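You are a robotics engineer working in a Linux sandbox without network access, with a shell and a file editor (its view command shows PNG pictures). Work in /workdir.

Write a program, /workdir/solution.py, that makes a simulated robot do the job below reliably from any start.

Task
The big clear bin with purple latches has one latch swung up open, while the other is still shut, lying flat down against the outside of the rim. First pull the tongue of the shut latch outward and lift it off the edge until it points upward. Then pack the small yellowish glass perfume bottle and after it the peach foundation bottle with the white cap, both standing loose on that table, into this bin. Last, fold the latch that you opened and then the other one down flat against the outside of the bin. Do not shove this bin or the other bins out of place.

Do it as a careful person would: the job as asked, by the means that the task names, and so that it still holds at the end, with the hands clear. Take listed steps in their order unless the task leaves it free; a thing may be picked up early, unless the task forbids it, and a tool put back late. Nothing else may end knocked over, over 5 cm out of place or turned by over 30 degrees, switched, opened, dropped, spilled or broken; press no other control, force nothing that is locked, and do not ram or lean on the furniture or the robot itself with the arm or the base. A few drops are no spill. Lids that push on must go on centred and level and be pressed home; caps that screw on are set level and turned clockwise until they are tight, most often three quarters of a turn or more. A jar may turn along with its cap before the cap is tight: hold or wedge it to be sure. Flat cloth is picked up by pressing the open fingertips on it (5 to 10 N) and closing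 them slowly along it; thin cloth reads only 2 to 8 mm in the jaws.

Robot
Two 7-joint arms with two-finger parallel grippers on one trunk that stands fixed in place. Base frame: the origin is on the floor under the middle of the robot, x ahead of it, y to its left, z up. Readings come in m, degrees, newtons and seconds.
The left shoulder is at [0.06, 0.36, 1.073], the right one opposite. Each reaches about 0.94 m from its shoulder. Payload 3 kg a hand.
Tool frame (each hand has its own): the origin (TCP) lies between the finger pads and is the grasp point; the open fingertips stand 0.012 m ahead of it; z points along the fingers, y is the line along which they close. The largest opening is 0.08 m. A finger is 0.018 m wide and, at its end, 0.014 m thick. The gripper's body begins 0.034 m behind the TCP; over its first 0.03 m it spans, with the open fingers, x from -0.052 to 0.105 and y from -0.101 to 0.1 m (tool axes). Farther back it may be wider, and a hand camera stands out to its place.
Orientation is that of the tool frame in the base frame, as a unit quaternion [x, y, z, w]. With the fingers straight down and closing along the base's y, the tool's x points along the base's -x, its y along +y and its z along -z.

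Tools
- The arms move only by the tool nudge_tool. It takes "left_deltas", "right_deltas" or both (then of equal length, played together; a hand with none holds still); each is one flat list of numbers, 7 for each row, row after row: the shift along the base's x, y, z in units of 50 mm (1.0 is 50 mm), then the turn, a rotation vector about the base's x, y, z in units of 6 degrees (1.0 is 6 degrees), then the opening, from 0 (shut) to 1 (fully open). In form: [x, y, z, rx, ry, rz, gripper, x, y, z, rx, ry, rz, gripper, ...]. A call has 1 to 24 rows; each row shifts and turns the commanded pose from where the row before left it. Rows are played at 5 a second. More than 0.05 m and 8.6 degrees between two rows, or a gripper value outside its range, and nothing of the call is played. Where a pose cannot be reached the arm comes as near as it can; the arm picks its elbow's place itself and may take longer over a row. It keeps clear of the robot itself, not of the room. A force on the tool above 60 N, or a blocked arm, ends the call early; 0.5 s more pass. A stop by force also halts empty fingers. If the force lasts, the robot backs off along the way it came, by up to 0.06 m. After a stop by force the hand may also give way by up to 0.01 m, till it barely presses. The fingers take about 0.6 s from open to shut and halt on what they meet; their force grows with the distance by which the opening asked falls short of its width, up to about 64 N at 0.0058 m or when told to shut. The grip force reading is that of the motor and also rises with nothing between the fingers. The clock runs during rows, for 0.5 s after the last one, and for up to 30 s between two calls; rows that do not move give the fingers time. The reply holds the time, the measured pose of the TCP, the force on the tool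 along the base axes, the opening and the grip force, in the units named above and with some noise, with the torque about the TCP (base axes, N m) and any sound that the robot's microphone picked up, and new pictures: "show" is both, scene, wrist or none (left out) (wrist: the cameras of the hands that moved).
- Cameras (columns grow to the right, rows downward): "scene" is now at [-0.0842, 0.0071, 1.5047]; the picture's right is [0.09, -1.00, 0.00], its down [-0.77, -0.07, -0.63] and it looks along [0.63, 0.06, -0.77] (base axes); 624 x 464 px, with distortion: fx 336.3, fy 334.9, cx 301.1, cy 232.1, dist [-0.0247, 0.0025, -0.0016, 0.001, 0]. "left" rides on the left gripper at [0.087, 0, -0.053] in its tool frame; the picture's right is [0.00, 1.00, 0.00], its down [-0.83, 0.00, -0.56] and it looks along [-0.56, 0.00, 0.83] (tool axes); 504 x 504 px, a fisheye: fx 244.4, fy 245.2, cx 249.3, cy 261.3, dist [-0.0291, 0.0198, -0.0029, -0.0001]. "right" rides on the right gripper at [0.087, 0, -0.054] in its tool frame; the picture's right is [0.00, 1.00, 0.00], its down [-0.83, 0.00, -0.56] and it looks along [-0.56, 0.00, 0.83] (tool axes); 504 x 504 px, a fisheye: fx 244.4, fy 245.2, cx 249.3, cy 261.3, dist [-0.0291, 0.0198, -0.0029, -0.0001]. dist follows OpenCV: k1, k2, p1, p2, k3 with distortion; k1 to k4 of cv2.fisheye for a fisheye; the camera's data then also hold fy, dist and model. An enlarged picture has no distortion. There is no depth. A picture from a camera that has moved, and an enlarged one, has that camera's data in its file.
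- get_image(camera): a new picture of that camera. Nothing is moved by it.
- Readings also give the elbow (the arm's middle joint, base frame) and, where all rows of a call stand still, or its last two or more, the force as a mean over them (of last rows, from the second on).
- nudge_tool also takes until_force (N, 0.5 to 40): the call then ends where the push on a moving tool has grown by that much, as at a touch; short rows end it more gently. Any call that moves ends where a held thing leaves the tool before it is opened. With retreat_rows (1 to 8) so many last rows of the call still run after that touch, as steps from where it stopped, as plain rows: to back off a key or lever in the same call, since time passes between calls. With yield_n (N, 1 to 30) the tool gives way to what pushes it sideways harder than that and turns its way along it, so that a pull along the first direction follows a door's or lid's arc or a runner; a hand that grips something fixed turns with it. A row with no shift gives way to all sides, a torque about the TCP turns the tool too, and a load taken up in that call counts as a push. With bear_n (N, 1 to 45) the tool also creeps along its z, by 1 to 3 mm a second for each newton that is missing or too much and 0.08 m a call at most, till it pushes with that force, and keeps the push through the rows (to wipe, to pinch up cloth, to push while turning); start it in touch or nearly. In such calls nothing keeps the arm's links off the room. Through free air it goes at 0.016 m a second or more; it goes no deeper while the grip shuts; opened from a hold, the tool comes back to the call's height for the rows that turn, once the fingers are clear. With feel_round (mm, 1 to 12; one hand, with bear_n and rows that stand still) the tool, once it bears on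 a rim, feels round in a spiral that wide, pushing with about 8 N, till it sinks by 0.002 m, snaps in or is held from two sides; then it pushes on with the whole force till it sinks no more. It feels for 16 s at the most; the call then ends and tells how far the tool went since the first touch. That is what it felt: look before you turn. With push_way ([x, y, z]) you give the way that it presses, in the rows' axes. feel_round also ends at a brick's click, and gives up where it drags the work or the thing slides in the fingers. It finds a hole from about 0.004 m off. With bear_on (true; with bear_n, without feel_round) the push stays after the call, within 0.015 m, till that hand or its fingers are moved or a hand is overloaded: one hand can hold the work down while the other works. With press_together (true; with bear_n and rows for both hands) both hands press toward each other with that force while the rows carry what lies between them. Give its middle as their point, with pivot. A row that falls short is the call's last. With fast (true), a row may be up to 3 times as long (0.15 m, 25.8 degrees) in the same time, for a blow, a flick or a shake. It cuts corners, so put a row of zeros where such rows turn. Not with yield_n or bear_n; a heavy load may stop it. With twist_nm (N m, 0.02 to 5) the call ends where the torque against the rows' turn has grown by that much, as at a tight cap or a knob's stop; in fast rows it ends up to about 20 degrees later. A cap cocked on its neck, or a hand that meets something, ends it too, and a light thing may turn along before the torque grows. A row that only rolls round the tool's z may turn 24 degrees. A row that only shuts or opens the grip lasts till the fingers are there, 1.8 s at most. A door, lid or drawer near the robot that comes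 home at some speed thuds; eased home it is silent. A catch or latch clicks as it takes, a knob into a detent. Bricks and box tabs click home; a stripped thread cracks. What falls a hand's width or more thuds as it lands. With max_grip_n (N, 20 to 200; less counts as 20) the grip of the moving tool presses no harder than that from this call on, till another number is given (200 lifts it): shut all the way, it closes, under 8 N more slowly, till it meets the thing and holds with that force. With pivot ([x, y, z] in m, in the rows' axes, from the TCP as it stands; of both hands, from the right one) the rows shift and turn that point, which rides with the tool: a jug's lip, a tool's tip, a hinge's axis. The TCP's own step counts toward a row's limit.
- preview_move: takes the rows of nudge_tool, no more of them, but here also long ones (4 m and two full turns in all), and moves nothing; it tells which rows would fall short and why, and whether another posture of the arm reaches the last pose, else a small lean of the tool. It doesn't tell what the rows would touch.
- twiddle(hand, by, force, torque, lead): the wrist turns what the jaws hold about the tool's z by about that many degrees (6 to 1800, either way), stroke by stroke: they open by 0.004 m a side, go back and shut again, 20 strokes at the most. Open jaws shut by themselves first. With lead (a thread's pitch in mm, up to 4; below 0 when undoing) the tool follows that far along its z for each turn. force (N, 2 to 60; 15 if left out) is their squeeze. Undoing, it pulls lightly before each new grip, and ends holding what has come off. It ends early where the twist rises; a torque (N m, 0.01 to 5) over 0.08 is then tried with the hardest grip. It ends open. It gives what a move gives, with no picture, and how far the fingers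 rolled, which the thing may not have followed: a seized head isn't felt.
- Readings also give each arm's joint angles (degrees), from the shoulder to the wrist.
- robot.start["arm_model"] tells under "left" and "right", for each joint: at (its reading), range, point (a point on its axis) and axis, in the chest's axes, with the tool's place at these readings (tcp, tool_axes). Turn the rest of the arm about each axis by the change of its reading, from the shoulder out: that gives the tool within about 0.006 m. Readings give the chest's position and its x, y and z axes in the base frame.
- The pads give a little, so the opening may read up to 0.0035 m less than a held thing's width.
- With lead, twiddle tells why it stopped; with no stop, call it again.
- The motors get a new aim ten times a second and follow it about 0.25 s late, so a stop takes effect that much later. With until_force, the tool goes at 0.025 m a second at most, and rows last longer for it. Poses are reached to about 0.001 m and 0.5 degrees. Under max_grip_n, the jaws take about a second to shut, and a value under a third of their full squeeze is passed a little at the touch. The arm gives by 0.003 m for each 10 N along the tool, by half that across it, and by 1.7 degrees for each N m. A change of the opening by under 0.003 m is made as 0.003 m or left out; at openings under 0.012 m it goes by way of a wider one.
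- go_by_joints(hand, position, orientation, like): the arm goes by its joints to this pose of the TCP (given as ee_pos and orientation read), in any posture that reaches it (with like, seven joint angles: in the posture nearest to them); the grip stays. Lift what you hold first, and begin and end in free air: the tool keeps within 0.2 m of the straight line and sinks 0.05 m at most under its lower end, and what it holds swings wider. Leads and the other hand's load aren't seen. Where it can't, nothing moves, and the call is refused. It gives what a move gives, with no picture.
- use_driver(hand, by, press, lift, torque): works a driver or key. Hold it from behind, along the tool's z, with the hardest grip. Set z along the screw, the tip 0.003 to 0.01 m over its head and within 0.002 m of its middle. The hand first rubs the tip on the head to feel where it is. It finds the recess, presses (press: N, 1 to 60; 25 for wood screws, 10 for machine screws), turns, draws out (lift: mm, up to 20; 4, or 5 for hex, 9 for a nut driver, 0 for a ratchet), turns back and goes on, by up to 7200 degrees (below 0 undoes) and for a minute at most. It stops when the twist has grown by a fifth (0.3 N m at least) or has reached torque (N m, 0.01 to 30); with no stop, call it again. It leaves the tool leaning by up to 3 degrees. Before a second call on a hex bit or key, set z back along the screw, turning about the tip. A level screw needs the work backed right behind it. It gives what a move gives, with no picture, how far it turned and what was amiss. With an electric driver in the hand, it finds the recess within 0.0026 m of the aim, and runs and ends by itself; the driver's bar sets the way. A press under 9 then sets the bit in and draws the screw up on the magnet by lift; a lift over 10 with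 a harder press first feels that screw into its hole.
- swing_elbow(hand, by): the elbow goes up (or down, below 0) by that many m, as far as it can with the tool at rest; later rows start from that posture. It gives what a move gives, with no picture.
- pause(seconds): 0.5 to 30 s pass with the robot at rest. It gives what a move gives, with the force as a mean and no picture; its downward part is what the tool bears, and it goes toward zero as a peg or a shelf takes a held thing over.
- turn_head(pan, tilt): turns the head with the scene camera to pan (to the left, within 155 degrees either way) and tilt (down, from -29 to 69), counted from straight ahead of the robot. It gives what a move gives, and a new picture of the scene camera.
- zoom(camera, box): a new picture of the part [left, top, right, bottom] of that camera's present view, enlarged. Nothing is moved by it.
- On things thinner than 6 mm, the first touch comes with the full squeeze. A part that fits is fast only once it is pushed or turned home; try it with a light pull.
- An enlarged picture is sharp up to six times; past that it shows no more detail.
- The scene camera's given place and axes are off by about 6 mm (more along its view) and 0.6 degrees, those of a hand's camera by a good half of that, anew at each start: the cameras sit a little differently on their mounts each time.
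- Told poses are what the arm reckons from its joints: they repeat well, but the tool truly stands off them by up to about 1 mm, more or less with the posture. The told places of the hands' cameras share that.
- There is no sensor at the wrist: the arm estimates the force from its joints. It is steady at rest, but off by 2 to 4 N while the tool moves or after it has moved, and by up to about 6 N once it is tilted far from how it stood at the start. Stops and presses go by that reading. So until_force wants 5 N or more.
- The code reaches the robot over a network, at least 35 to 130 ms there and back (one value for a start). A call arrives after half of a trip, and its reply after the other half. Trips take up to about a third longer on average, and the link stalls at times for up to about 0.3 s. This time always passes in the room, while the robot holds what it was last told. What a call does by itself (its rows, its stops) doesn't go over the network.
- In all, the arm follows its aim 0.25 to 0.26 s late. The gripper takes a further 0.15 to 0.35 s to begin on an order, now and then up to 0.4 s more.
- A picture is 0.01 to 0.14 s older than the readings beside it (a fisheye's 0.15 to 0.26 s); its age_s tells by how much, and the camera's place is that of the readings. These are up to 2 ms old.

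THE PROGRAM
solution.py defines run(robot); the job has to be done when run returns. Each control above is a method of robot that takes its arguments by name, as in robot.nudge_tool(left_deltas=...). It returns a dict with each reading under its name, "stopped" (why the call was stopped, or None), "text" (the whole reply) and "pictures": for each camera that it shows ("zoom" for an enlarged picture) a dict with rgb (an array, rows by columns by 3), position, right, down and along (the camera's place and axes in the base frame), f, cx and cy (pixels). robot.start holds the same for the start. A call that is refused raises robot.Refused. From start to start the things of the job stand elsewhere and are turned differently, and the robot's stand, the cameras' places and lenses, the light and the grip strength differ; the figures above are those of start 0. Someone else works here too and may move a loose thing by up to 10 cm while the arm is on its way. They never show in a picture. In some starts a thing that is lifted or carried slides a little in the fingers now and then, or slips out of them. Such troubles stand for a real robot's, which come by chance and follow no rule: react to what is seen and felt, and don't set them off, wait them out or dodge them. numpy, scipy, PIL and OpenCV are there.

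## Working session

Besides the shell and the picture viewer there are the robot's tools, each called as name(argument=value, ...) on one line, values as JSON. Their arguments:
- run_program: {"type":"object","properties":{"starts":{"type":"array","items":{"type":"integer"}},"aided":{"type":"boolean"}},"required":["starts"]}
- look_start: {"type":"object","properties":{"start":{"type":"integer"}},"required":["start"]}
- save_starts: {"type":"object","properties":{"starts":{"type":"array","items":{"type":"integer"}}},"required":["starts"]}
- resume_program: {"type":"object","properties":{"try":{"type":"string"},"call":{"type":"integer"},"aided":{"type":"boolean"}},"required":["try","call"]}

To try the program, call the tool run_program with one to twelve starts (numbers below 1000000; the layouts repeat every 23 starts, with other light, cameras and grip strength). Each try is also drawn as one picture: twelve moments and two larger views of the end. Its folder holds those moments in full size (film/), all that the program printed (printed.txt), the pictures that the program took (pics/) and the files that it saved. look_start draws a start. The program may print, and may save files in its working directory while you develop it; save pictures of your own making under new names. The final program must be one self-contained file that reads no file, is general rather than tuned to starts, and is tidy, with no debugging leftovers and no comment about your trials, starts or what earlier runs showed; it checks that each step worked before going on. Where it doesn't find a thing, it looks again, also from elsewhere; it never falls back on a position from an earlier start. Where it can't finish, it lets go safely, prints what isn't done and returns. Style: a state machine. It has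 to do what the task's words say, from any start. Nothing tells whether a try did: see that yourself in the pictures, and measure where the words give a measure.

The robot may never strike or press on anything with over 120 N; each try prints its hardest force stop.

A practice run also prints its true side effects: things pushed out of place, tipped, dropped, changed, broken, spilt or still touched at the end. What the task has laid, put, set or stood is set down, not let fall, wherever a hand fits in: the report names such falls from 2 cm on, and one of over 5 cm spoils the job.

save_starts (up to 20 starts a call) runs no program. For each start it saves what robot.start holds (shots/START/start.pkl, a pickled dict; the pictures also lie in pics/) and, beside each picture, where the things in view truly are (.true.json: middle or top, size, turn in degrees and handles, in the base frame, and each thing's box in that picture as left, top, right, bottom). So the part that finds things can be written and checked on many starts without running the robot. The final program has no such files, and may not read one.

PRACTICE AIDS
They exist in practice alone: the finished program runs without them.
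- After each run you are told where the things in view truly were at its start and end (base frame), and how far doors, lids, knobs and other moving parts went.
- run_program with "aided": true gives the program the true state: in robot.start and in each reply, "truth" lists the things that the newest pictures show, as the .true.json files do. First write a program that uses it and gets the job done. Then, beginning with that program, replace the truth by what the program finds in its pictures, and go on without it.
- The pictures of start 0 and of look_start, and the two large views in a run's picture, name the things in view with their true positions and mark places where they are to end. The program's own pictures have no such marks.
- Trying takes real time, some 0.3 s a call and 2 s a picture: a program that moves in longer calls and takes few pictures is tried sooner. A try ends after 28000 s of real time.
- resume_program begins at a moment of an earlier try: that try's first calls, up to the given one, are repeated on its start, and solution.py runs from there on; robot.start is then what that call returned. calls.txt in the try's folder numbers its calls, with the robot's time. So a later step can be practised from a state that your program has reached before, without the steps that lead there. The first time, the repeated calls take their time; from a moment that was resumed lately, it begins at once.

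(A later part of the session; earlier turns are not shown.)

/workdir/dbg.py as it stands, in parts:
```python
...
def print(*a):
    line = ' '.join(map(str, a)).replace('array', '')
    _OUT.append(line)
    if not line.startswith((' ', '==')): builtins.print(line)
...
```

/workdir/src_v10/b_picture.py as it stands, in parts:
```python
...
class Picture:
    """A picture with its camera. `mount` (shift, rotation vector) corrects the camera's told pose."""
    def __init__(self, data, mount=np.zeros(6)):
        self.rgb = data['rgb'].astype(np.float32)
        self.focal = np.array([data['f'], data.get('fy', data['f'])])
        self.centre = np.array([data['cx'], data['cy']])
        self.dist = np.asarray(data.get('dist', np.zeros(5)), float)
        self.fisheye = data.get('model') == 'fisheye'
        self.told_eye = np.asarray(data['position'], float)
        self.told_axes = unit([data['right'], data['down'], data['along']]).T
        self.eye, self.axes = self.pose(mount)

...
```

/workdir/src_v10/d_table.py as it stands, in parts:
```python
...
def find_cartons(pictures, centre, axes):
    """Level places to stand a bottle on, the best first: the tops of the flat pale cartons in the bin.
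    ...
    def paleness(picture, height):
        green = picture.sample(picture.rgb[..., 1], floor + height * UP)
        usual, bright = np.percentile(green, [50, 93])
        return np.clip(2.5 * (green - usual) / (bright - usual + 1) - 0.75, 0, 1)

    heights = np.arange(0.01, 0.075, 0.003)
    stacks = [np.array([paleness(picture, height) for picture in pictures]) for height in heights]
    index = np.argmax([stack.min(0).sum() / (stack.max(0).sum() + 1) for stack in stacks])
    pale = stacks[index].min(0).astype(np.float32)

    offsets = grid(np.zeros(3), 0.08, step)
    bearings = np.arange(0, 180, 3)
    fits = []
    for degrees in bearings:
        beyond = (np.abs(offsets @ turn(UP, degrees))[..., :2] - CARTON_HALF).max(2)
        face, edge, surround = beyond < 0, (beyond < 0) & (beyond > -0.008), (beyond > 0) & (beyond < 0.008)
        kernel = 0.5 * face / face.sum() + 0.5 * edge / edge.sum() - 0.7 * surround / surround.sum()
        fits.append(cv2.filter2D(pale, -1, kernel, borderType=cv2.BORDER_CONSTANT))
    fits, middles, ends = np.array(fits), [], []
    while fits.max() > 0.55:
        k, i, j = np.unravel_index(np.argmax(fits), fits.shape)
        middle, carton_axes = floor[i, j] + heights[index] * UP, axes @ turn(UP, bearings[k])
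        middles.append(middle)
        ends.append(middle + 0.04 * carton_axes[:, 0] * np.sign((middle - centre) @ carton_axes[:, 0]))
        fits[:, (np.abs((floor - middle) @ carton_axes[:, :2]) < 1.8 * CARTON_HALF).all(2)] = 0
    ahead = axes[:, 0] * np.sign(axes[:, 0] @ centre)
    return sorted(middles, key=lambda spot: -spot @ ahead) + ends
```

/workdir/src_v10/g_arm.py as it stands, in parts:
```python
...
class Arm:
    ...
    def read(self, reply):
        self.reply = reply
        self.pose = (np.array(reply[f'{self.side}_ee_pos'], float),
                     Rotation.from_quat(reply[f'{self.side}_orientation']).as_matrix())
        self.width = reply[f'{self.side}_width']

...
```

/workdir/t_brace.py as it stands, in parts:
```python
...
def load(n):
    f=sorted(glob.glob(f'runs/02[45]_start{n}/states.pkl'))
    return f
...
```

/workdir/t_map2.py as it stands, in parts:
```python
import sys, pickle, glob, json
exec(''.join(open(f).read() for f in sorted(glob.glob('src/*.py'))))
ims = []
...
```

View /workdir/runs/075_start883588/film.png

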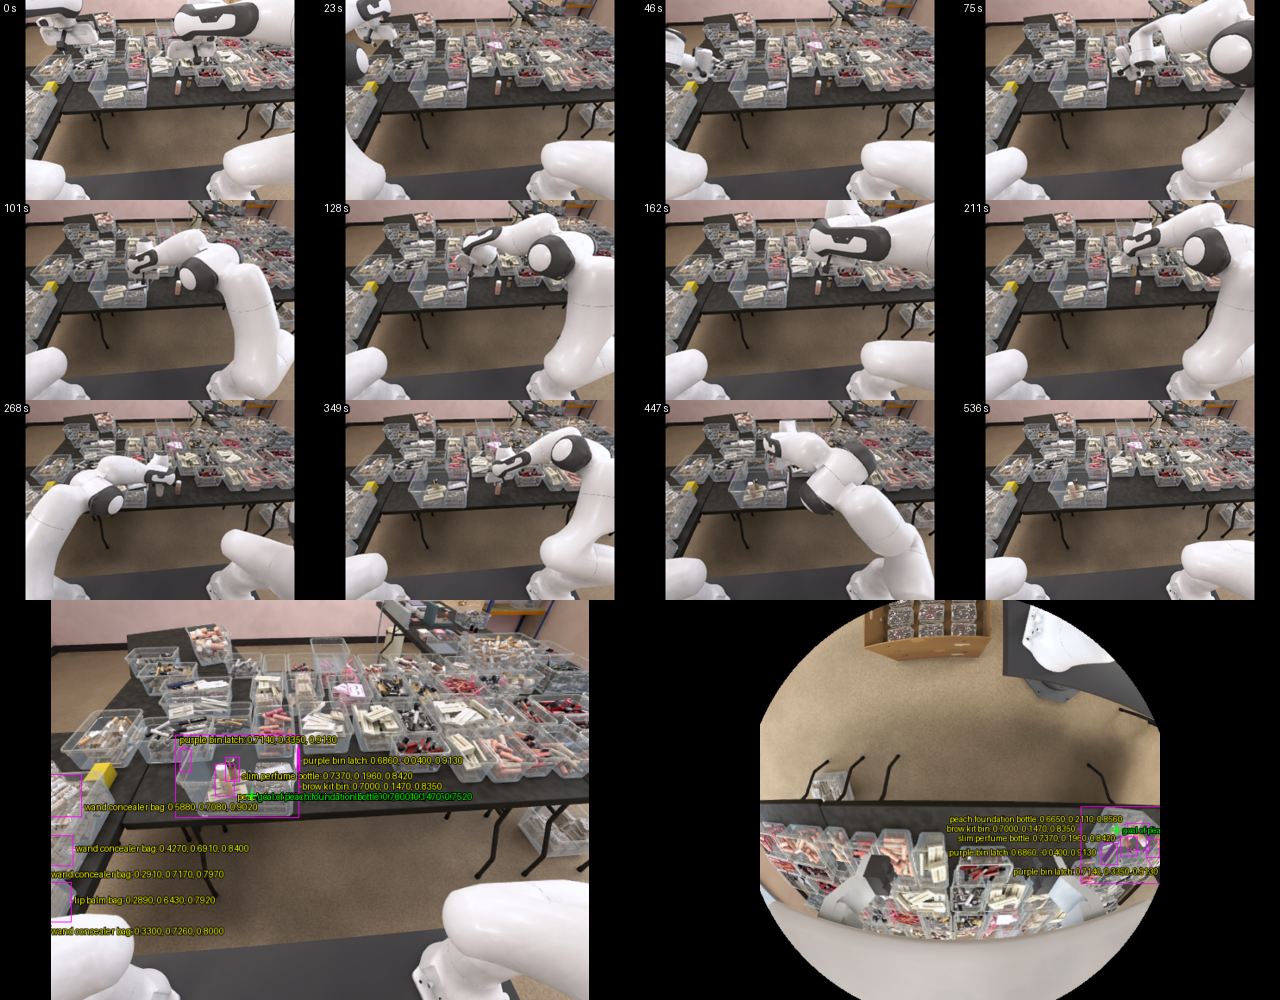

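run_program(starts=[876800,651839,520373,982559,335271,705779,834834,670224,896707,230145,136651,910167])

```text
start 876800: the program ran to its end; ended at 441 s after 342 calls; force stops 0; side effects: none; picture: runs/076_start876800/film.png
truly, at the start (base frame, m): purple bin latch middle [0.728, 0.08, 0.906], turned to 0.0 degrees (shut 0.0, open 180.0); slim perfume bottle middle [0.647, -0.033, 0.782], turned -28.0 degrees; brow kit bin middle [0.735, 0.268, 0.827], turned -2.0 degrees; peach foundation bottle middle [0.645, -0.298, 0.796], turned 135.0 degrees; purple bin latch middle [0.743, 0.455, 0.923], turned to 180.0 degrees (shut 0.0, open 180.0)
truly, at the end (base frame, m): purple bin latch middle [0.729, 0.081, 0.906], turned to 0.0 degrees (shut 0.0, open 180.0); slim perfume bottle middle [0.766, 0.323, 0.834], turned 2.0 degrees; brow kit bin middle [0.735, 0.269, 0.827], turned -2.0 degrees; peach foundation bottle middle [0.696, 0.335, 0.848], turned -175.0 degrees; purple bin latch middle [0.742, 0.457, 0.906], turned to 0.0 degrees (shut 0.0, open 180.0)
truly, parts that move: purple bin latch turns from 0 (shut) to 180 (open) degrees: 0 at the start, 0 to 0 on the way, 0 at the end; purple bin latch turns from 0 (shut) to 180 (open) degrees: 180 at the start, 180 to 180 on the way, 180 at the end; purple bin latch turns from 0 (shut) to 180 (open) degrees: 0.2 at the start, 0.2 to 0.2 on the way, 0.2 at the end; purple bin latch turns from 0 (shut) to 180 (open) degrees: 180 at the start, 180 to 180 on the way, 180 at the end; purple bin latch turns from 0 (shut) to 180 (open) degrees: 24.3 at the start, 22.8 to 122.2 on the way, 122.2 at the end; purple bin latch turns from 0 (shut) to 180 (open) degrees: 180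 at the start, 180 to 180 on the way, 180 at the end; purple bin latch turns from 0 (shut) to 180 (open) degrees: 180 at the start, 0 to 180 on the way, 0 at the end; purple bin latch turns from 0 (shut) to 180 (open) degrees: 10.7 at the start, -0 to 10.7 on the way, 0 at the end
Done.

start 651839: the program ran to its end; ended at 491 s after 373 calls; force stops 0; side effects: none; picture: runs/076_start651839/film.png
truly, at the start (base frame, m): purple bin latch middle [0.64, 0.071, 0.909], turned to 0.0 degrees (shut 0.0, open 180.0); slim perfume bottle middle [0.646, -0.31, 0.786], turned 153.0 degrees; brow kit bin middle [0.668, 0.257, 0.831], turned -8.0 degrees; peach foundation bottle middle [0.806, -0.096, 0.8], turned -9.0 degrees; purple bin latch middle [0.695, 0.443, 0.926], turned to 180.0 degrees (shut 0.0, open 180.0); cream brow kit middle [0.637, 0.327, 0.787], turned 99.0 degrees
truly, at the end (base frame, m): purple bin latch middle [0.641, 0.074, 0.909], turned to 0.0 degrees (shut 0.0, open 180.0); slim perfume bottle middle [0.706, 0.309, 0.838], turned 163.0 degrees; brow kit bin middle [0.669, 0.26, 0.831], turned -9.0 degrees; peach foundation bottle middle [0.635, 0.329, 0.852], turned 29.0 degrees; purple bin latch middle [0.697, 0.446, 0.909], turned to 0.0 degrees (shut 0.0, open 180.0); wand concealer bag middle [0.572, 0.719, 0.898], turned -26.0 degrees
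truly, parts that move: purple bin latch turns from 0 (shut) to 180 (open) degrees: 0 at the start, 0 to 0 on the way, 0 at the end; purple bin latch turns from 0 (shut) to 180 (open) degrees: 180 at the start, 180 to 180 on the way, 180 at the end; purple bin latch turns from 0 (shut) to 180 (open) degrees: 0 at the start, 0 to 0.1 on the way, 0.1 at the end; purple bin latch turns from 0 (shut) to 180 (open) degrees: 180 at the start, 180 to 180 on the way, 180 at the end; purple bin latch turns from 0 (shut) to 180 (open) degrees: 25.9 at the start, 0 to 122.1 on the way, 0 at the end; purple bin latch turns from 0 (shut) to 180 (open) degrees: 180 at the start, 180 to 180 on the way, 180 at the end; purple bin latch turns from 0 (shut) to 180 (open) degrees: 180 at the start, -0 to 180 on the way, 0 at the end; purple bin latch turns from 0 (shut) to 180 (open) degrees: 180 at the start, 18.7 to 180 on the way, 18.7 at the end
Done.

start 520373: the program ran to its end; ended at 461 s after 348 calls; force stops 0; side effects: none; picture: runs/076_start520373/film.png
truly, at the start (base frame, m): purple bin latch middle [0.634, 0.113, 0.918], turned to 0.0 degrees (shut 0.0, open 180.0); slim perfume bottle middle [0.667, -0.31, 0.795], turned -68.0 degrees; brow kit bin middle [0.647, 0.3, 0.84], turned -4.0 degrees; peach foundation bottle middle [0.537, -0.322, 0.809], turned 46.0 degrees; purple bin latch middle [0.659, 0.488, 0.935], turned to 180.0 degrees (shut 0.0, open 180.0); mascara bag middle [0.588, 0.22, 0.808], turned 83.0 degrees; cream brow kit middle [0.611, 0.368, 0.796], turned 104.0 degrees; navy brow kit middle [0.672, 0.204, 0.832], turned 104.0 degrees; mascara bag middle [0.587, 0.222, 0.772], turned 86.0 degrees; mascara bag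 middle [0.598, 0.387, 0.772], turned 87.0 degrees
truly, at the end (base frame, m): purple bin latch middle [0.635, 0.114, 0.918], turned to 0.0 degrees (shut 0.0, open 180.0); slim perfume bottle middle [0.68, 0.353, 0.847], turned 34.0 degrees; brow kit bin middle [0.647, 0.301, 0.84], turned -4.0 degrees; peach foundation bottle middle [0.611, 0.367, 0.861], turned -109.0 degrees; purple bin latch middle [0.659, 0.489, 0.918], turned to 0.0 degrees (shut 0.0, open 180.0); wand concealer bag middle [0.38, 0.828, 0.9], turned -1.0 degrees; wand concealer bag middle [0.499, 0.746, 0.907], turned -24.0 degrees; wand concealer bag middle [0.338, 0.727, 0.844], turned 163.0 degrees; wand concealer bag middle [0.078, 0.784, 0.919], turned 14.0 degrees; wand concealer bag middle [0.462, 0.726, 0.851], turned -1.0 degrees; wand concealer bag middle [0.352, 0.851, 0.866], turned 175.0 degrees; wand concealer bag middle [0.073, 0.781, 0.883], turned 105.0 degrees; wand concealer bag middle [0.139, 0.788, 0.846], turned 12.0 degrees; wand concealer bag middle [0.24, 0.761, 0.805], turned -51.0 degrees; wand concealer bag middle [0.5, 0.84, 0.89], turned -150.0 degrees; lip balm bag middle [0.437, 0.734, 0.813], turned 95.0 degrees
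truly, parts that move: purple bin latch turns from 0 (shut) to 180 (open) degrees: 0 at the start, 0 to 0 on the way, 0 at the end; purple bin latch turns from 0 (shut) to 180 (open) degrees: 180 at the start, 180 to 180 on the way, 180 at the end; purple bin latch turns from 0 (shut) to 180 (open) degrees: 0.2 at the start, 0.2 to 0.2 on the way, 0.2 at the end; purple bin latch turns from 0 (shut) to 180 (open) degrees: 180 at the start, 180 to 180 on the way, 180 at the end; purple bin latch turns from 0 (shut) to 180 (open) degrees: 27.5 at the start, -0 to 180 on the way, 0 at the end; purple bin latch turns from 0 (shut) to 180 (open) degrees: 180 at the start, 180 to 180 on the way, 180 at the end; purple bin latch turns from 0 (shut) to 180 (open) degrees: 180 at the start, 17.8 to 180 on the way, 17.8 at the end; purple bin latch turns from 0 (shut) to 180 (open) degrees: 11.1 at the start, 11.1 to 11.1 on the way, 11.1 at the end
Done.

start 982559: the program ran to its end; ended at 505 s after 369 calls; force stops 0; side effects: none; picture: runs/076_start982559/film.png
truly, at the start (base frame, m): purple bin latch middle [0.603, 0.075, 0.914], turned to 0.0 degrees (shut 0.0, open 180.0); slim perfume bottle middle [0.577, -0.243, 0.791], turned 6.0 degrees; brow kit bin middle [0.639, 0.26, 0.836], turned -11.0 degrees; peach foundation bottle middle [0.652, -0.276, 0.805], turned -170.0 degrees; purple bin latch middle [0.674, 0.445, 0.931], turned to 180.0 degrees (shut 0.0, open 180.0); brick lipstick middle [0.789, -0.361, 0.836], turned 22.0 degrees; brick lipstick middle [0.762, -0.356, 0.82], turned 88.0 degrees; brick lipstick middle [0.817, -0.346, 0.814], turned 22.0 degrees; cream brow kit middle [0.951, -0.223, 0.845], turned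 1.0 degrees; white brow kit middle [0.904, -0.022, 0.812], turned 102.0 degrees; brick lipstick middle [0.766, -0.339, 0.787], turned -5.0 degrees; navy brow kit middle [0.652, 0.161, 0.828], turned 97.0 degrees; cream brow kit middle [0.611, 0.331, 0.792], turned 97.0 degrees; white brow kit middle [0.945, -0.015, 0.833], turned 72.0 degrees
truly, at the end (base frame, m): purple bin latch middle [0.608, 0.078, 0.914], turned to 0.0 degrees (shut 0.0, open 180.0); slim perfume bottle middle [0.676, 0.313, 0.843], turned 52.0 degrees; brow kit bin middle [0.64, 0.263, 0.836], turned -10.0 degrees; peach foundation bottle middle [0.612, 0.33, 0.857], turned -124.0 degrees; purple bin latch middle [0.673, 0.449, 0.914], turned to 0.0 degrees (shut 0.0, open 180.0)
truly, parts that move: purple bin latch turns from 0 (shut) to 180 (open) degrees: 0 at the start, 0 to 0.1 on the way, 0.1 at the end; purple bin latch turns from 0 (shut) to 180 (open) degrees: 180 at the start, 180 to 180 on the way, 180 at the end; purple bin latch turns from 0 (shut) to 180 (open) degrees: 23.1 at the start, 23.1 to 123.5 on the way, 123.5 at the end; purple bin latch turns from 0 (shut) to 180 (open) degrees: 180 at the start, 180 to 180 on the way, 180 at the end; purple bin latch turns from 0 (shut) to 180 (open) degrees: 180 at the start, 180 to 180 on the way, 180 at the end; purple bin latch turns from 0 (shut) to 180 (open) degrees: 180 at the start, 11.3 to 180 on the way, 11.3 at the end; purple bin latch turns from 0 (shut) to 180 (open) degrees: 180 at the start, 180 to 180 on the way, 180 at the end; purple bin latch turns from 0 (shut) to 180 (open) degrees: 11.1 at the start, 8.2 to 11.1 on the way, 8.2 at the end
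Done.

start 335271: the program ran to its end; ended at 413 s after 318 calls; force stops 0; side effects: none; picture: runs/076_start335271/film.png
truly, at the start (base frame, m): purple bin latch middle [0.701, -0.128, 0.904], turned to 0.0 degrees (shut 0.0, open 180.0); slim perfume bottle middle [0.707, -0.337, 0.781], turned 60.0 degrees; brow kit bin middle [0.706, 0.06, 0.826], turned -1.0 degrees; peach foundation bottle middle [0.605, -0.243, 0.795], turned 77.0 degrees; purple bin latch middle [0.711, 0.248, 0.921], turned to 180.0 degrees (shut 0.0, open 180.0); cream brow kit middle [0.668, 0.126, 0.782], turned 106.0 degrees; mascara bag middle [0.654, 0.144, 0.758], turned 89.0 degrees; cream brow kit middle [0.738, 0.114, 0.782], turned 110.0 degrees; mascara bag middle [0.651, -0.022, 0.794], turned 85.0 degrees; navy brow kit middle [0.735, -0.035, 0.818], turned 107.0 degrees; mascara bag middle [0.763, 0.142, 0.758], turned 89.0 degrees; mascara bag middle [0.65, -0.02, 0.758], turned 88.0 degrees
truly, at the end (base frame, m): purple bin latch middle [0.701, -0.128, 0.904], turned to 0.0 degrees (shut 0.0, open 180.0); slim perfume bottle middle [0.732, 0.11, 0.833], turned 78.0 degrees; brow kit bin middle [0.706, 0.06, 0.826], turned -1.0 degrees; peach foundation bottle middle [0.665, 0.124, 0.847], turned 88.0 degrees; purple bin latch middle [0.711, 0.248, 0.904], turned to 0.0 degrees (shut 0.0, open 180.0); wand concealer bag middle [0.292, 0.727, 0.832], turned 7.0 degrees; wand concealer bag middle [0.535, 0.742, 0.886], turned -7.0 degrees; wand concealer bag middle [0.483, 0.646, 0.831], turned 157.0 degrees; lip balm bag middle [0.276, 0.632, 0.785], turned -55.0 degrees; lip balm bag middle [0.341, 0.61, 0.783], turned 175.0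 degrees; wand concealer bag middle [0.351, 0.684, 0.788], turned -94.0 degrees; wand concealer bag middle [0.39, 0.689, 0.791], turned -55.0 degrees; bagged bin middle [0.274, 0.692, 0.793], turned -6.0 degrees
truly, parts that move: purple bin latch turns from 0 (shut) to 180 (open) degrees: 0 at the start, 0 to 180 on the way, 0 at the end; purple bin latch turns from 0 (shut) to 180 (open) degrees: 180 at the start, 0 to 180 on the way, 0 at the end
Done.

start 705779: the program ran to its end; ended at 445 s after 317 calls; force stops 0; side effects: none; picture: runs/076_start705779/film.png
truly, at the start (base frame, m): purple bin latch middle [0.72, 0.071, 0.918], turned to 0.0 degrees (shut 0.0, open 180.0); slim perfume bottle middle [0.638, 0.015, 0.794], turned -141.0 degrees; brow kit bin middle [0.707, 0.259, 0.839], turned 4.0 degrees; peach foundation bottle middle [0.599, -0.31, 0.808], turned 139.0 degrees; purple bin latch middle [0.693, 0.446, 0.934], turned to 180.0 degrees (shut 0.0, open 180.0)
truly, at the end (base frame, m): purple bin latch middle [0.72, 0.07, 0.918], turned to 0.0 degrees (shut 0.0, open 180.0); slim perfume bottle middle [0.729, 0.312, 0.846], turned -169.0 degrees; brow kit bin middle [0.707, 0.258, 0.839], turned 4.0 degrees; peach foundation bottle middle [0.66, 0.319, 0.86], turned -33.0 degrees; purple bin latch middle [0.694, 0.445, 0.918], turned to 0.0 degrees (shut 0.0, open 180.0); wand concealer bag middle [0.108, 0.786, 0.919], turned 15.0 degrees; wand concealer bag middle [0.37, 0.737, 0.844], turned 165.0 degrees; wand concealer bag middle [0.409, 0.839, 0.899], turned 0.0 degrees; wand concealer bag middle [0.53, 0.76, 0.906], turned -23.0 degrees; wand concealer bag middle [0.104, 0.783, 0.883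], turned 106.0 degrees; wand concealer bag middle [0.169, 0.792, 0.845], turned 14.0 degrees; lip balm bag middle [0.233, 0.683, 0.796], turned -178.0 degrees; wand concealer bag middle [0.494, 0.739, 0.85], turned 1.0 degrees; wand concealer bag middle [0.381, 0.862, 0.866], turned 177.0 degrees; wand concealer bag middle [0.271, 0.768, 0.804], turned -49.0 degrees; wand concealer bag middle [0.233, 0.757, 0.801], turned -87.0 degrees
truly, parts that move: purple bin latch turns from 0 (shut) to 180 (open) degrees: 0 at the start, 0 to 180 on the way, 0 at the end; purple bin latch turns from 0 (shut) to 180 (open) degrees: 180 at the start, 180 to 180 on the way, 180 at the end; purple bin latch turns from 0 (shut) to 180 (open) degrees: 180 at the start, 11.3 to 180 on the way, 11.3 at the end; purple bin latch turns from 0 (shut) to 180 (open) degrees: 8.3 at the start, -0 to 8.3 on the way, -0 at the end; purple bin latch turns from 0 (shut) to 180 (open) degrees: 0 at the start, 0 to 0 on the way, 0 at the end; purple bin latch turns from 0 (shut) to 180 (open) degrees: 10.7 at the start, -0 to 10.7 on the way, 0 at the end
Done.

start 834834: the program ran to its end; ended at 1895 s after 1431 calls; force stops 0; side effects: none; picture: runs/076_start834834/film.png
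truly, at the start (base frame, m): purple bin latch middle [0.719, 0.104, 0.901], turned to 0.0 degrees (shut 0.0, open 180.0); slim perfume bottle middle [0.656, -0.177, 0.778], turned -2.0 degrees; brow kit bin middle [0.719, 0.292, 0.823], turned 0.0 degrees; peach foundation bottle middle [0.648, -0.329, 0.792], turned -46.0 degrees; purple bin latch middle [0.72, 0.48, 0.918], turned to 180.0 degrees (shut 0.0, open 180.0)
truly, at the end (base frame, m): purple bin latch middle [0.717, 0.105, 0.918], turned to 180.0 degrees (shut 0.0, open 180.0); slim perfume bottle middle [0.749, 0.345, 0.83], turned 56.0 degrees; brow kit bin middle [0.719, 0.293, 0.823], turned 0.0 degrees; peach foundation bottle middle [0.616, 0.596, 0.75], turned -136.0 degrees; purple bin latch middle [0.72, 0.481, 0.918], turned to 180.0 degrees (shut 0.0, open 180.0); wand concealer bag middle [0.378, 0.763, 0.827], turned 163.0 degrees; wand concealer bag middle [0.42, 0.863, 0.883], turned -2.0 degrees; wand concealer bag middle [0.539, 0.781, 0.89], turned -24.0 degrees
truly, parts that move: purple bin latch turns from 0 (shut) to 180 (open) degrees: 0 at the start, 0 to 0 on the way, 0 at the end; purple bin latch turns from 0 (shut) to 180 (open) degrees: 180 at the start, 180 to 180 on the way, 180 at the end; purple bin latch turns from 0 (shut) to 180 (open) degrees: 0.4 at the start, 0.4 to 124.4 on the way, 124.4 at the end; purple bin latch turns from 0 (shut) to 180 (open) degrees: 20.7 at the start, 20.7 to 20.7 on the way, 20.7 at the end; purple bin latch turns from 0 (shut) to 180 (open) degrees: 180 at the start, 180 to 180 on the way, 180 at the end; purple bin latch turns from 0 (shut) to 180 (open) degrees: 180 at the start, 180 to 180 on the way, 180 at the end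; purple bin latch turns from 0 (shut) to 180 (open) degrees: 180 at the start, 180 to 180 on the way, 180 at the end
STOW: there is nothing under the bottle
STOW: there is nothing under the bottle
STOW: there is nothing under the bottle
STOW: there is nothing under the bottle
STOW: there is nothing under the bottle
STOW: there is nothing under the bottle
setting the bottle down: the foundation bottle is not in the fingers
STOW: there is nothing under the bottle
STOW: there is nothing under the bottle
STOW: the foundation bottle is not in the fingers
PICK: the foundation bottle is not where it was seen
SURVEY_TABLE: the foundation bottle is nowhere in view
SURVEY_TABLE: the foundation bottle is nowhere in view
SURVEY_TABLE: the foundation bottle is nowhere in view
Not done: pack the foundation bottle; fold the latch that was shut; fold the other latch.

start 670224: the program ran to its end; ended at 463 s after 342 calls; force stops 0; side effects: none; picture: runs/076_start670224/film.png
truly, at the start (base frame, m): purple bin latch middle [0.706, 0.111, 0.9], turned to 0.0 degrees (shut 0.0, open 180.0); slim perfume bottle middle [0.725, -0.099, 0.777], turned -75.0 degrees; brow kit bin middle [0.685, 0.298, 0.822], turned 6.0 degrees; peach foundation bottle middle [0.775, -0.224, 0.791], turned 75.0 degrees; purple bin latch middle [0.665, 0.485, 0.917], turned to 180.0 degrees (shut 0.0, open 180.0)
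truly, at the end (base frame, m): purple bin latch middle [0.708, 0.115, 0.9], turned to 0.0 degrees (shut 0.0, open 180.0); slim perfume bottle middle [0.706, 0.357, 0.829], turned -10.0 degrees; brow kit bin middle [0.686, 0.301, 0.822], turned 7.0 degrees; peach foundation bottle middle [0.637, 0.359, 0.843], turned 167.0 degrees; purple bin latch middle [0.663, 0.488, 0.9], turned to 0.0 degrees (shut 0.0, open 180.0); wand concealer bag middle [0.451, 0.764, 0.889], turned -18.0 degrees; wand concealer bag middle [0.293, 0.727, 0.827], turned 169.0 degrees; wand concealer bag middle [0.416, 0.74, 0.833], turned 6.0 degrees; wand concealer bag middle [0.442, 0.857, 0.872], turned -143.0 degrees
truly, parts that move: purple bin latch turns from 0 (shut) to 180 (open) degrees: 0 at the start, 0 to 0 on the way, 0 at the end; purple bin latch turns from 0 (shut) to 180 (open) degrees: 180 at the start, 180 to 180 on the way, 180 at the end; purple bin latch turns from 0 (shut) to 180 (open) degrees: 0 at the start, 0 to 0 on the way, 0 at the end; purple bin latch turns from 0 (shut) to 180 (open) degrees: 0.2 at the start, 0.2 to 0.2 on the way, 0.2 at the end; purple bin latch turns from 0 (shut) to 180 (open) degrees: 27.1 at the start, 27.1 to 120 on the way, 120 at the end; purple bin latch turns from 0 (shut) to 180 (open) degrees: 180 at the start, 180 to 180 on the way, 180 at the end; purple bin latch turns from 0 (shut) to 180 (open) degrees: 180 at the start, 11.9 to 180 on the way, 11.9 at the end; purple bin latch turns from 0 (shut) to 180 (open) degrees: 11.1 at the start, 0.5 to 11.1 on the way, 0.5 at the end
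Done.

start 896707: the program ran to its end; ended at 432 s after 316 calls; force stops 0; side effects: none; picture: runs/076_start896707/film.png
truly, at the start (base frame, m): purple bin latch middle [0.702, 0.042, 0.902], turned to 0.0 degrees (shut 0.0, open 180.0); slim perfume bottle middle [0.564, -0.287, 0.778], turned -63.0 degrees; brow kit bin middle [0.711, 0.23, 0.823], turned -3.0 degrees; peach foundation bottle middle [0.545, -0.097, 0.792], turned -14.0 degrees; purple bin latch middle [0.72, 0.418, 0.919], turned to 180.0 degrees (shut 0.0, open 180.0); cream brow kit middle [0.674, 0.296, 0.779], turned 105.0 degrees; mascara bag middle [0.654, 0.149, 0.791], turned 84.0 degrees
truly, at the end (base frame, m): purple bin latch middle [0.702, 0.045, 0.902], turned to 0.0 degrees (shut 0.0, open 180.0); slim perfume bottle middle [0.743, 0.284, 0.83], turned 7.0 degrees; brow kit bin middle [0.711, 0.233, 0.823], turned -3.0 degrees; peach foundation bottle middle [0.674, 0.298, 0.844], turned 24.0 degrees; purple bin latch middle [0.72, 0.42, 0.902], turned to 0.0 degrees (shut 0.0, open 180.0); wand concealer bag middle [0.134, 0.784, 0.903], turned 11.0 degrees
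truly, parts that move: purple bin latch turns from 0 (shut) to 180 (open) degrees: 0 at the start, 0 to 0 on the way, 0 at the end; purple bin latch turns from 0 (shut) to 180 (open) degrees: 180 at the start, 180 to 180 on the way, 180 at the end; purple bin latch turns from 0 (shut) to 180 (open) degrees: 0.4 at the start, 0 to 0.4 on the way, 0 at the end; purple bin latch turns from 0 (shut) to 180 (open) degrees: 22.1 at the start, 22.1 to 121.9 on the way, 121.9 at the end; purple bin latch turns from 0 (shut) to 180 (open) degrees: 180 at the start, -0 to 180 on the way, 0 at the end; purple bin latch turns from 0 (shut) to 180 (open) degrees: 180 at the start, -0 to 180 on the way, 0 at the end; purple bin latch turns from 0 (shut) to 180 (open) degrees: 180 at the start, 12.6 to 180 on the way, 12.6 at the end; purple bin latch turns from 0 (shut) to 180 (open) degrees: 11.1 at the start, 11.1 to 11.1 on the way, 11.1 at the end
Done.

start 230145: the program ran to its end; ended at 569 s after 430 calls; force stops 0; side effects: none; picture: runs/076_start230145/film.png
truly, at the start (base frame, m): purple bin latch middle [0.689, 0.168, 0.905], turned to 0.0 degrees (shut 0.0, open 180.0); slim perfume bottle middle [0.75, -0.004, 0.781], turned -151.0 degrees; brow kit bin middle [0.671, 0.355, 0.826], turned 5.0 degrees; peach foundation bottle middle [0.652, -0.246, 0.795], turned 114.0 degrees; purple bin latch middle [0.654, 0.542, 0.922], turned to 180.0 degrees (shut 0.0, open 180.0)
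truly, at the end (base frame, m): purple bin latch middle [0.688, 0.17, 0.905], turned to 0.0 degrees (shut 0.0, open 180.0); slim perfume bottle middle [0.693, 0.413, 0.833], turned -114.0 degrees; brow kit bin middle [0.671, 0.357, 0.826], turned 5.0 degrees; peach foundation bottle middle [0.624, 0.418, 0.847], turned 119.0 degrees; purple bin latch middle [0.654, 0.545, 0.905], turned to 0.0 degrees (shut 0.0, open 180.0); wand concealer bag middle [0.446, 0.825, 0.893], turned -19.0 degrees; wand concealer bag middle [0.287, 0.792, 0.831], turned 168.0 degrees; wand concealer bag middle [0.41, 0.802, 0.838], turned 5.0 degrees
truly, parts that move: purple bin latch turns from 0 (shut) to 180 (open) degrees: 0 at the start, 0 to 0 on the way, 0 at the end; purple bin latch turns from 0 (shut) to 180 (open) degrees: 180 at the start, 180 to 180 on the way, 180 at the end; purple bin latch turns from 0 (shut) to 180 (open) degrees: 0.3 at the start, 0.3 to 0.3 on the way, 0.3 at the end; purple bin latch turns from 0 (shut) to 180 (open) degrees: 16.3 at the start, 16.3 to 16.3 on the way, 16.3 at the end; purple bin latch turns from 0 (shut) to 180 (open) degrees: 180 at the start, -0 to 180 on the way, 0 at the end; purple bin latch turns from 0 (shut) to 180 (open) degrees: 12.8 at the start, 12.8 to 180 on the way, 13.5 at the end; purple bin latch turns from 0 (shut) to 180 (open) degrees: 180 at the start, 11.2 to 180 on the way, 11.2 at the end; purple bin latch turns from 0 (shut) to 180 (open) degrees: 11.1 at the start, -0 to 11.1 on the way, 0 at the end
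STOW: the foundation bottle is not in the fingers
SET_ASIDE: the foundation bottle is not in the fingers
Done.

start 136651: the program ran to its end; ended at 670 s after 501 calls; force stops 0; side effects: none; picture: runs/076_start136651/film.png
truly, at the start (base frame, m): purple bin latch middle [0.708, 0.112, 0.906], turned to 0.0 degrees (shut 0.0, open 180.0); slim perfume bottle middle [0.602, -0.368, 0.783], turned 113.0 degrees; brow kit bin middle [0.652, 0.292, 0.828], turned 17.0 degrees; peach foundation bottle middle [0.74, -0.066, 0.797], turned 122.0 degrees; purple bin latch middle [0.597, 0.471, 0.923], turned to 180.0 degrees (shut 0.0, open 180.0); cream brow kit middle [0.595, 0.342, 0.784], turned 125.0 degrees; mascara bag middle [0.576, 0.355, 0.76], turned 108.0 degrees; cream brow kit middle [0.666, 0.352, 0.784], turned 128.0 degrees; mascara bag middle [0.627, 0.196, 0.796], turned 104.0 degrees; navy brow kit middle [0.711, 0.21, 0.82], turned 125.0 degrees; mascara bag middle [0.68, 0.387, 0.76], turned 108.0 degrees; mascara bag middle [0.625, 0.197, 0.76], turned 107.0 degrees; mascara bag middle [0.729, 0.226, 0.796], turned 107.0 degrees
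truly, at the end (base frame, m): purple bin latch middle [0.711, 0.109, 0.906], turned to 0.0 degrees (shut 0.0, open 180.0); slim perfume bottle middle [0.669, 0.351, 0.835], turned 147.0 degrees; brow kit bin middle [0.655, 0.289, 0.828], turned 17.0 degrees; peach foundation bottle middle [0.594, 0.335, 0.849], turned -58.0 degrees; purple bin latch middle [0.599, 0.468, 0.906], turned to 0.0 degrees (shut 0.0, open 180.0); wand concealer bag middle [0.487, 0.764, 0.895], turned -20.0 degrees; wand concealer bag middle [0.362, 0.838, 0.888], turned 2.0 degrees; wand concealer bag middle [0.327, 0.734, 0.832], turned 167.0 degrees; wand concealer bag middle [0.064, 0.774, 0.907], turned 17.0 degrees; wand concealer bag middle [0.451, 0.741, 0.839], turned 3.0 degrees; wand concealer bag middle [0.333, 0.859, 0.854], turned 179.0 degrees
truly, parts that move: purple bin latch turns from 0 (shut) to 180 (open) degrees: 0 at the start, 0 to 0.1 on the way, 0.1 at the end; purple bin latch turns from 0 (shut) to 180 (open) degrees: 180 at the start, 180 to 180 on the way, 180 at the end; purple bin latch turns from 0 (shut) to 180 (open) degrees: 180 at the start, 180 to 180 on the way, 180 at the end; purple bin latch turns from 0 (shut) to 180 (open) degrees: 29.3 at the start, 12.5 to 180 on the way, 12.5 at the end; purple bin latch turns from 0 (shut) to 180 (open) degrees: 11.1 at the start, 7.5 to 11.1 on the way, 7.5 at the end; purple bin latch turns from 0 (shut) to 180 (open) degrees: 180 at the start, 180 to 180 on the way, 180 at the end; purple bin latch turns from 0 (shut) to 180 (open) degrees: 11.5 at the start, 11.5 to 11.5 on the way, 11.5 at the end; purple bin latch turns from 0 (shut) to 180 (open) degrees: 180 at the start, 180 to 180 on the way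, 180 at the end
The foundation bottle left the fingers over the bin and is not on the table, but is not seen clearly.
Done.

start 910167: the program ran to its end; ended at 550 s after 389 calls; force stops 0; side effects: none; picture: runs/076_start910167/film.png
truly, at the start (base frame, m): purple bin latch middle [0.712, 0.031, 0.91], turned to 0.0 degrees (shut 0.0, open 180.0); slim perfume bottle middle [0.631, -0.377, 0.786], turned -175.0 degrees; brow kit bin middle [0.724, 0.218, 0.831], turned -4.0 degrees; peach foundation bottle middle [0.764, -0.116, 0.8], turned -82.0 degrees; purple bin latch middle [0.737, 0.406, 0.927], turned to 180.0 degrees (shut 0.0, open 180.0); cream brow kit middle [0.689, 0.285, 0.787], turned 104.0 degrees
truly, at the end (base frame, m): purple bin latch middle [0.714, 0.031, 0.91], turned to 0.0 degrees (shut 0.0, open 180.0); slim perfume bottle middle [0.756, 0.27, 0.838], turned -73.0 degrees; brow kit bin middle [0.725, 0.218, 0.831], turned -3.0 degrees; peach foundation bottle middle [0.688, 0.284, 0.852], turned 65.0 degrees; purple bin latch middle [0.736, 0.406, 0.91], turned to 0.0 degrees (shut 0.0, open 180.0); wand concealer bag middle [0.159, 0.785, 0.911], turned 10.0 degrees; wand concealer bag middle [0.154, 0.783, 0.875], turned 101.0 degrees; wand concealer bag middle [0.414, 0.71, 0.836], turned 161.0 degrees; wand concealer bag middle [0.463, 0.808, 0.892], turned -5.0 degrees; wand concealer bag middle [0.22, 0.785, 0.838], turned 8.0 degrees; wand concealer bag middle [0.576, 0.718, 0.899], turned -28.0 degrees; lip balm bag middle [0.273, 0.67, 0.789], turned 177.0 degrees; wand concealer bag middle [0.437, 0.833, 0.858], turned 171.0 degrees; wand concealer bag middle [0.319, 0.751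, 0.796], turned -54.0 degrees; wand concealer bag middle [0.28, 0.744, 0.793], turned -92.0 degrees; lip balm bag middle [0.207, 0.69, 0.79], turned -54.0 degrees
truly, parts that move: purple bin latch turns from 0 (shut) to 180 (open) degrees: 0 at the start, 0 to 180 on the way, 10.9 at the end; purple bin latch turns from 0 (shut) to 180 (open) degrees: 180 at the start, 11.4 to 180 on the way, 11.4 at the end; purple bin latch turns from 0 (shut) to 180 (open) degrees: 180 at the start, 180 to 180 on the way, 180 at the end; purple bin latch turns from 0 (shut) to 180 (open) degrees: 7.5 at the start, 7.5 to 12.4 on the way, 12.4 at the end; purple bin latch turns from 0 (shut) to 180 (open) degrees: -0 at the start, -0 to -0 on the way, -0 at the end; purple bin latch turns from 0 (shut) to 180 (open) degrees: 180 at the start, 180 to 180 on the way, 180 at the end; purple bin latch turns from 0 (shut) to 180 (open) degrees: 0 at the start, 0 to 0 on the way, 0 at the end; purple bin latch turns from 0 (shut) to 180 (open) degrees: 0 at the start, 0 to 0 on the way, 0 at the end
Done.
```

```bash
cd /workdir && export OMP_NUM_THREADS=1 && cat src/e_bin.py | head -45; cat > t_c4.py <<'EOF'
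import sys, glob, json
exec(''.join(open(f).read() for f in sorted(glob.glob('src/*.py'))))
np.set_printoptions(precision=3, suppress=True, linewidth=200)
for f in sorted(glob.glob(f'runs/{sys.argv[1]}/pics/*.png'), key=lambda f: int(f.split('/')[-1].split('_')[0]))[25:85]:
    d = json.load(open(f.replace('.png', '.json')))
    print(f.split('/')[-1][:-4], np.array(d['position']), '%.2f' % d['along'][2], end=' | ')
EOF
python3 t_c4.py 076_start834834
```

```text
# ---------------------------------------------------------------- room for the hand

class Bin:
    """The big bin, placed by its latches: first the one that was shut, then the other."""

    def __init__(self, latches):
        self.latches = list(latches)

    @property
    def centre(self):
        """The middle of its floor, on the table."""
        return (self.latches[0].hinge + self.latches[1].hinge) / 2 - HINGE_HEIGHT * UP

    @property
    def axes(self):
        along = unit(level(self.latches[1].hinge - self.latches[0].hinge))
        return np.column_stack([np.cross(along, UP), along, UP])

    def latch(self, index):
        """A latch, lined up with the bin's length."""
        return replace(self.latches[index], out=self.axes[:, 1] * (1 if index else -1))

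    def gap(self, points):
        """How far points are outside its rim, seen from above."""
        return (np.abs((points - self.centre) @ self.axes[:, :2]) - BIN_HALF).max(-1)

    def covers(self, points, margin=0.0):
        return self.gap(points) < margin

    def outward(self, point):
        """The way out from the wall nearest to a point."""
        local = (point - self.centre) @ self.axes[:, :2]
        wall = np.argmax(np.abs(local) - BIN_HALF)
        return np.sign(local[wall]) * self.axes[:, wall]

    def obstacles(self):
        """Points on the walls, outside and inside, and on the latches."""
        square = np.linspace(-1, 1, 40)
        outline = np.array([(s, t)[::order] for s in square for t in (-1, 1) for order in (1, -1)])
        rings = [np.column_stack([outline * (BIN_HALF - inset), np.full(len(outline), RIM_HEIGHT - depth)])
                 for depth in np.arange(0, 0.17, 0.02) for inset in (0, RIM_WIDTH + 0.06 * depth)]
        tongues = [latch.tongue(radius) + along * latch.ahead for latch in self.latches
                   for radius in (0, TONGUE_LENGTH) for along in np.linspace(-1, 1, 10) * LATCH_HALF_WIDTH]
121_right [0.637 0.037 1.041] -0.74 | 125_right [0.627 0.057 1.051] -0.75 | 136_right [0.634 0.034 1.021] -0.72 | 141_right [0.635 0.038 1.042] -0.75 | 145_right [0.625 0.056 1.05 ] -0.74 | 151_left [0.632 0.352 1.067] -0.83 | 156_left [0.631 0.233 1.067] -0.83 | 162_right [ 0.402 -0.088  1.178] -0.74 | 166_right [ 0.407 -0.257  1.179] -0.74 | 170_right [ 0.495 -0.401  1.179] -0.74 | 175_right [ 0.473 -0.119  1.017] -0.71 | 179_right [ 0.473 -0.234  1.017] -0.72 | 184_right [ 0.537 -0.329  1.017] -0.72 | 191_left [ 0.585 -0.115  0.883] -0.69 | 217_right [0.633 0.036 1.022] -0.72 | 221_right [0.635 0.039 1.041] -0.75 | 226_right [0.625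 0.058 1.052] -0.75 | 231_left [0.651 0.534 1.038] -0.82 | 236_left [0.649 0.54  1.05 ] -0.80 | 240_left [0.627 0.525 1.052] -0.75 | 244_left [0.633 0.353 1.066] -0.83 | 248_left [0.631 0.234 1.066] -0.82 | 254_right [ 0.404 -0.088  1.179] -0.74 | 258_right [ 0.407 -0.256  1.178] -0.74 | 262_right [ 0.495 -0.4    1.177] -0.74 | 266_right [0.547 0.064 1.016] -0.72 | 270_right [ 0.574 -0.047  1.017] -0.72 | 275_right [ 0.659 -0.122  1.016] -0.72 | 282_left [ 0.75  -0.043  0.882] -0.69 | 305_right [0.634 0.036 1.021] -0.72 | 309_right [0.636 0.038 1.041] -0.74 | 313_right [0.626 0.058 1.052] -0.75 | 320_left [0.654 0.535 1.037] -0.83 | 324_left [0.649 0.542 1.049] -0.80 | 328_left [0.629 0.526 1.051] -0.75 | 332_left [0.632 0.353 1.067] -0.83 | 336_left [0.632 0.233 1.067] -0.83 | 341_right [ 0.401 -0.09   1.179] -0.74 | 346_right [ 0.406 -0.257  1.179] -0.74 | 350_right [ 0.494 -0.401  1.179] -0.74 | 354_right [0.548 0.065 1.017] -0.72 | 358_right [ 0.575 -0.047  1.017] -0.71 | 362_right [ 0.661 -0.122  1.017] -0.72 | 369_left [ 0.723 -0.046  0.862] -0.53 | 391_right [0.633 0.035 1.023] -0.72 | 395_right [0.635 0.038 1.042] -0.74 | 399_right [0.625 0.058 1.052] -0.75 | 405_left [0.654 0.535 1.039] -0.83 | 409_left [0.65  0.541 1.049] -0.80 | 413_left [0.629 0.527 1.052] -0.75 | 417_left [0.632 0.353 1.066] -0.82 | 421_left [0.632 0.234 1.067] -0.83 | 426_right [ 0.404 -0.09   1.179] -0.74 | 430_right [ 0.407 -0.258  1.177] -0.74 | 435_right [ 0.494 -0.4    1.178] -0.74 | 439_right [0.549 0.064 1.017] -0.71 | 443_right [ 0.577 -0.047  1.017] -0.72 | 447_right [ 0.663 -0.123  1.017] -0.72 | 454_left [ 0.752 -0.045  0.883] -0.69 | 475_right [0.633 0.035 1.023] -0.72 | 
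```

```bash
cd /workdir && export OMP_NUM_THREADS=1 && cat > t_c4.py <<'EOF'
import sys, glob, json
src = ''.join(open(f).read() for f in sorted(glob.glob('src/*.py')))
src = src.replace("    pale = stacks[index].min(0).astype(np.float32)\n", "    pale = stacks[index].min(0).astype(np.float32); PALE.append(pale)\n").replace("        middles.append(middle)\n", "        middles.append(middle); print('  fit %.2f' % fits.max(), bearings[k], middle)\n")
PALE = []
exec(src)
np.set_printoptions(precision=3, suppress=True, linewidth=200)
def P(n):
    f = f'runs/076_start834834/pics/{n}_left.png'; d = json.load(open(f.replace('.png', '.json'))); d['rgb'] = cv2.imread(f)[..., ::-1]; return Picture(d)
c = np.array([0.719, 0.292, 0.733])
for a, b in ((151, 156), (244, 248), (332, 336)):
    print(a); find_cartons([P(a), P(b)], c, np.eye(3))
im = [cv2.imread(f'runs/076_start834834/pics/{n}_left.png')[20:380] for n in (151, 156)]
p = cv2.resize((PALE[0] * 255).astype(np.uint8), (504, 360))
cv2.imwrite('v/o.png', np.hstack(im + [np.dstack([p] * 3)]))
EOF
python3 t_c4.py
```

```text
151
  fit 0.68 108 [0.737 0.349 0.8  ]
  fit 0.68 108 [0.67  0.359 0.8  ]
244
  fit 0.75 111 [0.743 0.343 0.797]
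  fit 0.73 108 [0.672 0.357 0.797]
332
  fit 0.71 108 [0.737 0.349 0.8  ]
  fit 0.68 108 [0.672 0.359 0.8  ]
```

View /workdir/v/o.png

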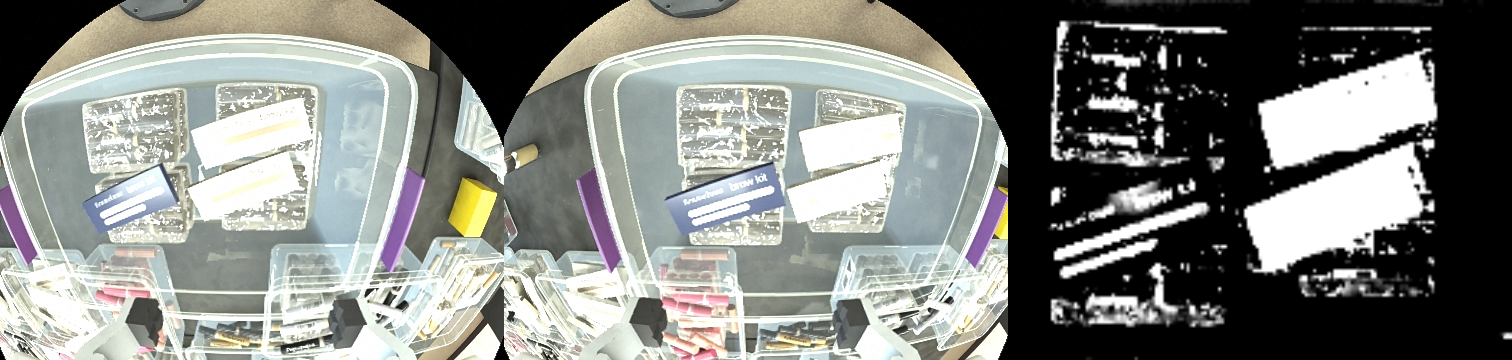

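```bash
cd /workdir && export OMP_NUM_THREADS=1 && ls shots | tr '\n' ' '; ls shots/1 shots/1/pics; python3 -c "
import json,glob
t=json.load(open(glob.glob('shots/1/pics/*scene*.true.json')[0]))
t=t if isinstance(t,list) else t.get('things',t)
print([x for x in t if x['name']=='brow kit bin' or 'latch' in x['name']])
" | cut -c1-900; ls runs | cut -c1-3 | uniq -c | tail -22 | tr '\n' ' '; ls runs/066*/pics | wc -l
```

```text
0 1 10 11 12 13 14 15 16 17 18 19 2 20 21 22 23 24 25 253014 3 4 5 500000 500001 500002 500003 500004 500005 500006 500007 500008 500009 500010 500011 500012 500013 500014 500015 500016 500017 500018 500019 500020 500021 500022 500023 500024 500025 500026 500027 500028 500029 500030 500031 500032 500033 500034 500035 500036 500037 500038 500039 500040 500041 500042 500043 500044 500045 500046 500047 500048 500049 500050 500051 500052 500053 500054 500055 500056 500057 500058 500059 500060 500061 500062 500063 500064 500065 500066 500067 500068 500069 500070 500071 500072 500073 500074 500075 500076 500077 500078 500079 500080 500081 500082 500083 500084 500085 500086 500087 500088 500089 500090 500091 500092 500093 500094 500095 500096 500097 500098 500099 6 7 740846 8 9 shots/1:
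pics
start.pkl

shots/1/pics:
000_left.json
000_left.png
000_left.true.json
000_right.json
000_right.png
000_right.true.json
000_scene.json
000_scene.png
000_scene.true.json
[{'name': 'purple bin latch', 'centre': [0.72, 0.071, 0.918], 'handles': [[0.72, 0.071, 0.906]], 'moves': 'turns', 'axis': [-1.0, -0.07, 0.0], 'pivot': [0.72, 0.071, 0.926], 'now': 0.0, 'shut_open': [0.0, 180.0], 'box': [343, 144, 347, 169]}, {'name': 'brow kit bin', 'centre': [0.707, 0.259, 0.839], 'size': [0.257, 0.37, 0.18], 'yaw': 4.0, 'tilt': 0, 'foot_top_z': [0.749, 0.929], 'box': [219, 123, 346, 216]}, {'name': 'purple bin latch', 'centre': [0.693, 0.446, 0.934], 'handles': [[0.693, 0.446, 0.946]], 'moves': 'turns', 'axis': [1.0, 0.07, 0.0], 'pivot': [0.693, 0.446, 0.926], 'now': 180.0, 'shut_open': [0.0, 180.0], 'box': [223, 130, 234, 153]}]
      1 054       3 055       1 056       1 057      12 058       1 060       1 061       4 062       1 063       1 064       6 065      12 066       1 067       1 068       1 069       6 070       1 071       2 072       3 073       3 074      12 075      12 076 1951
```

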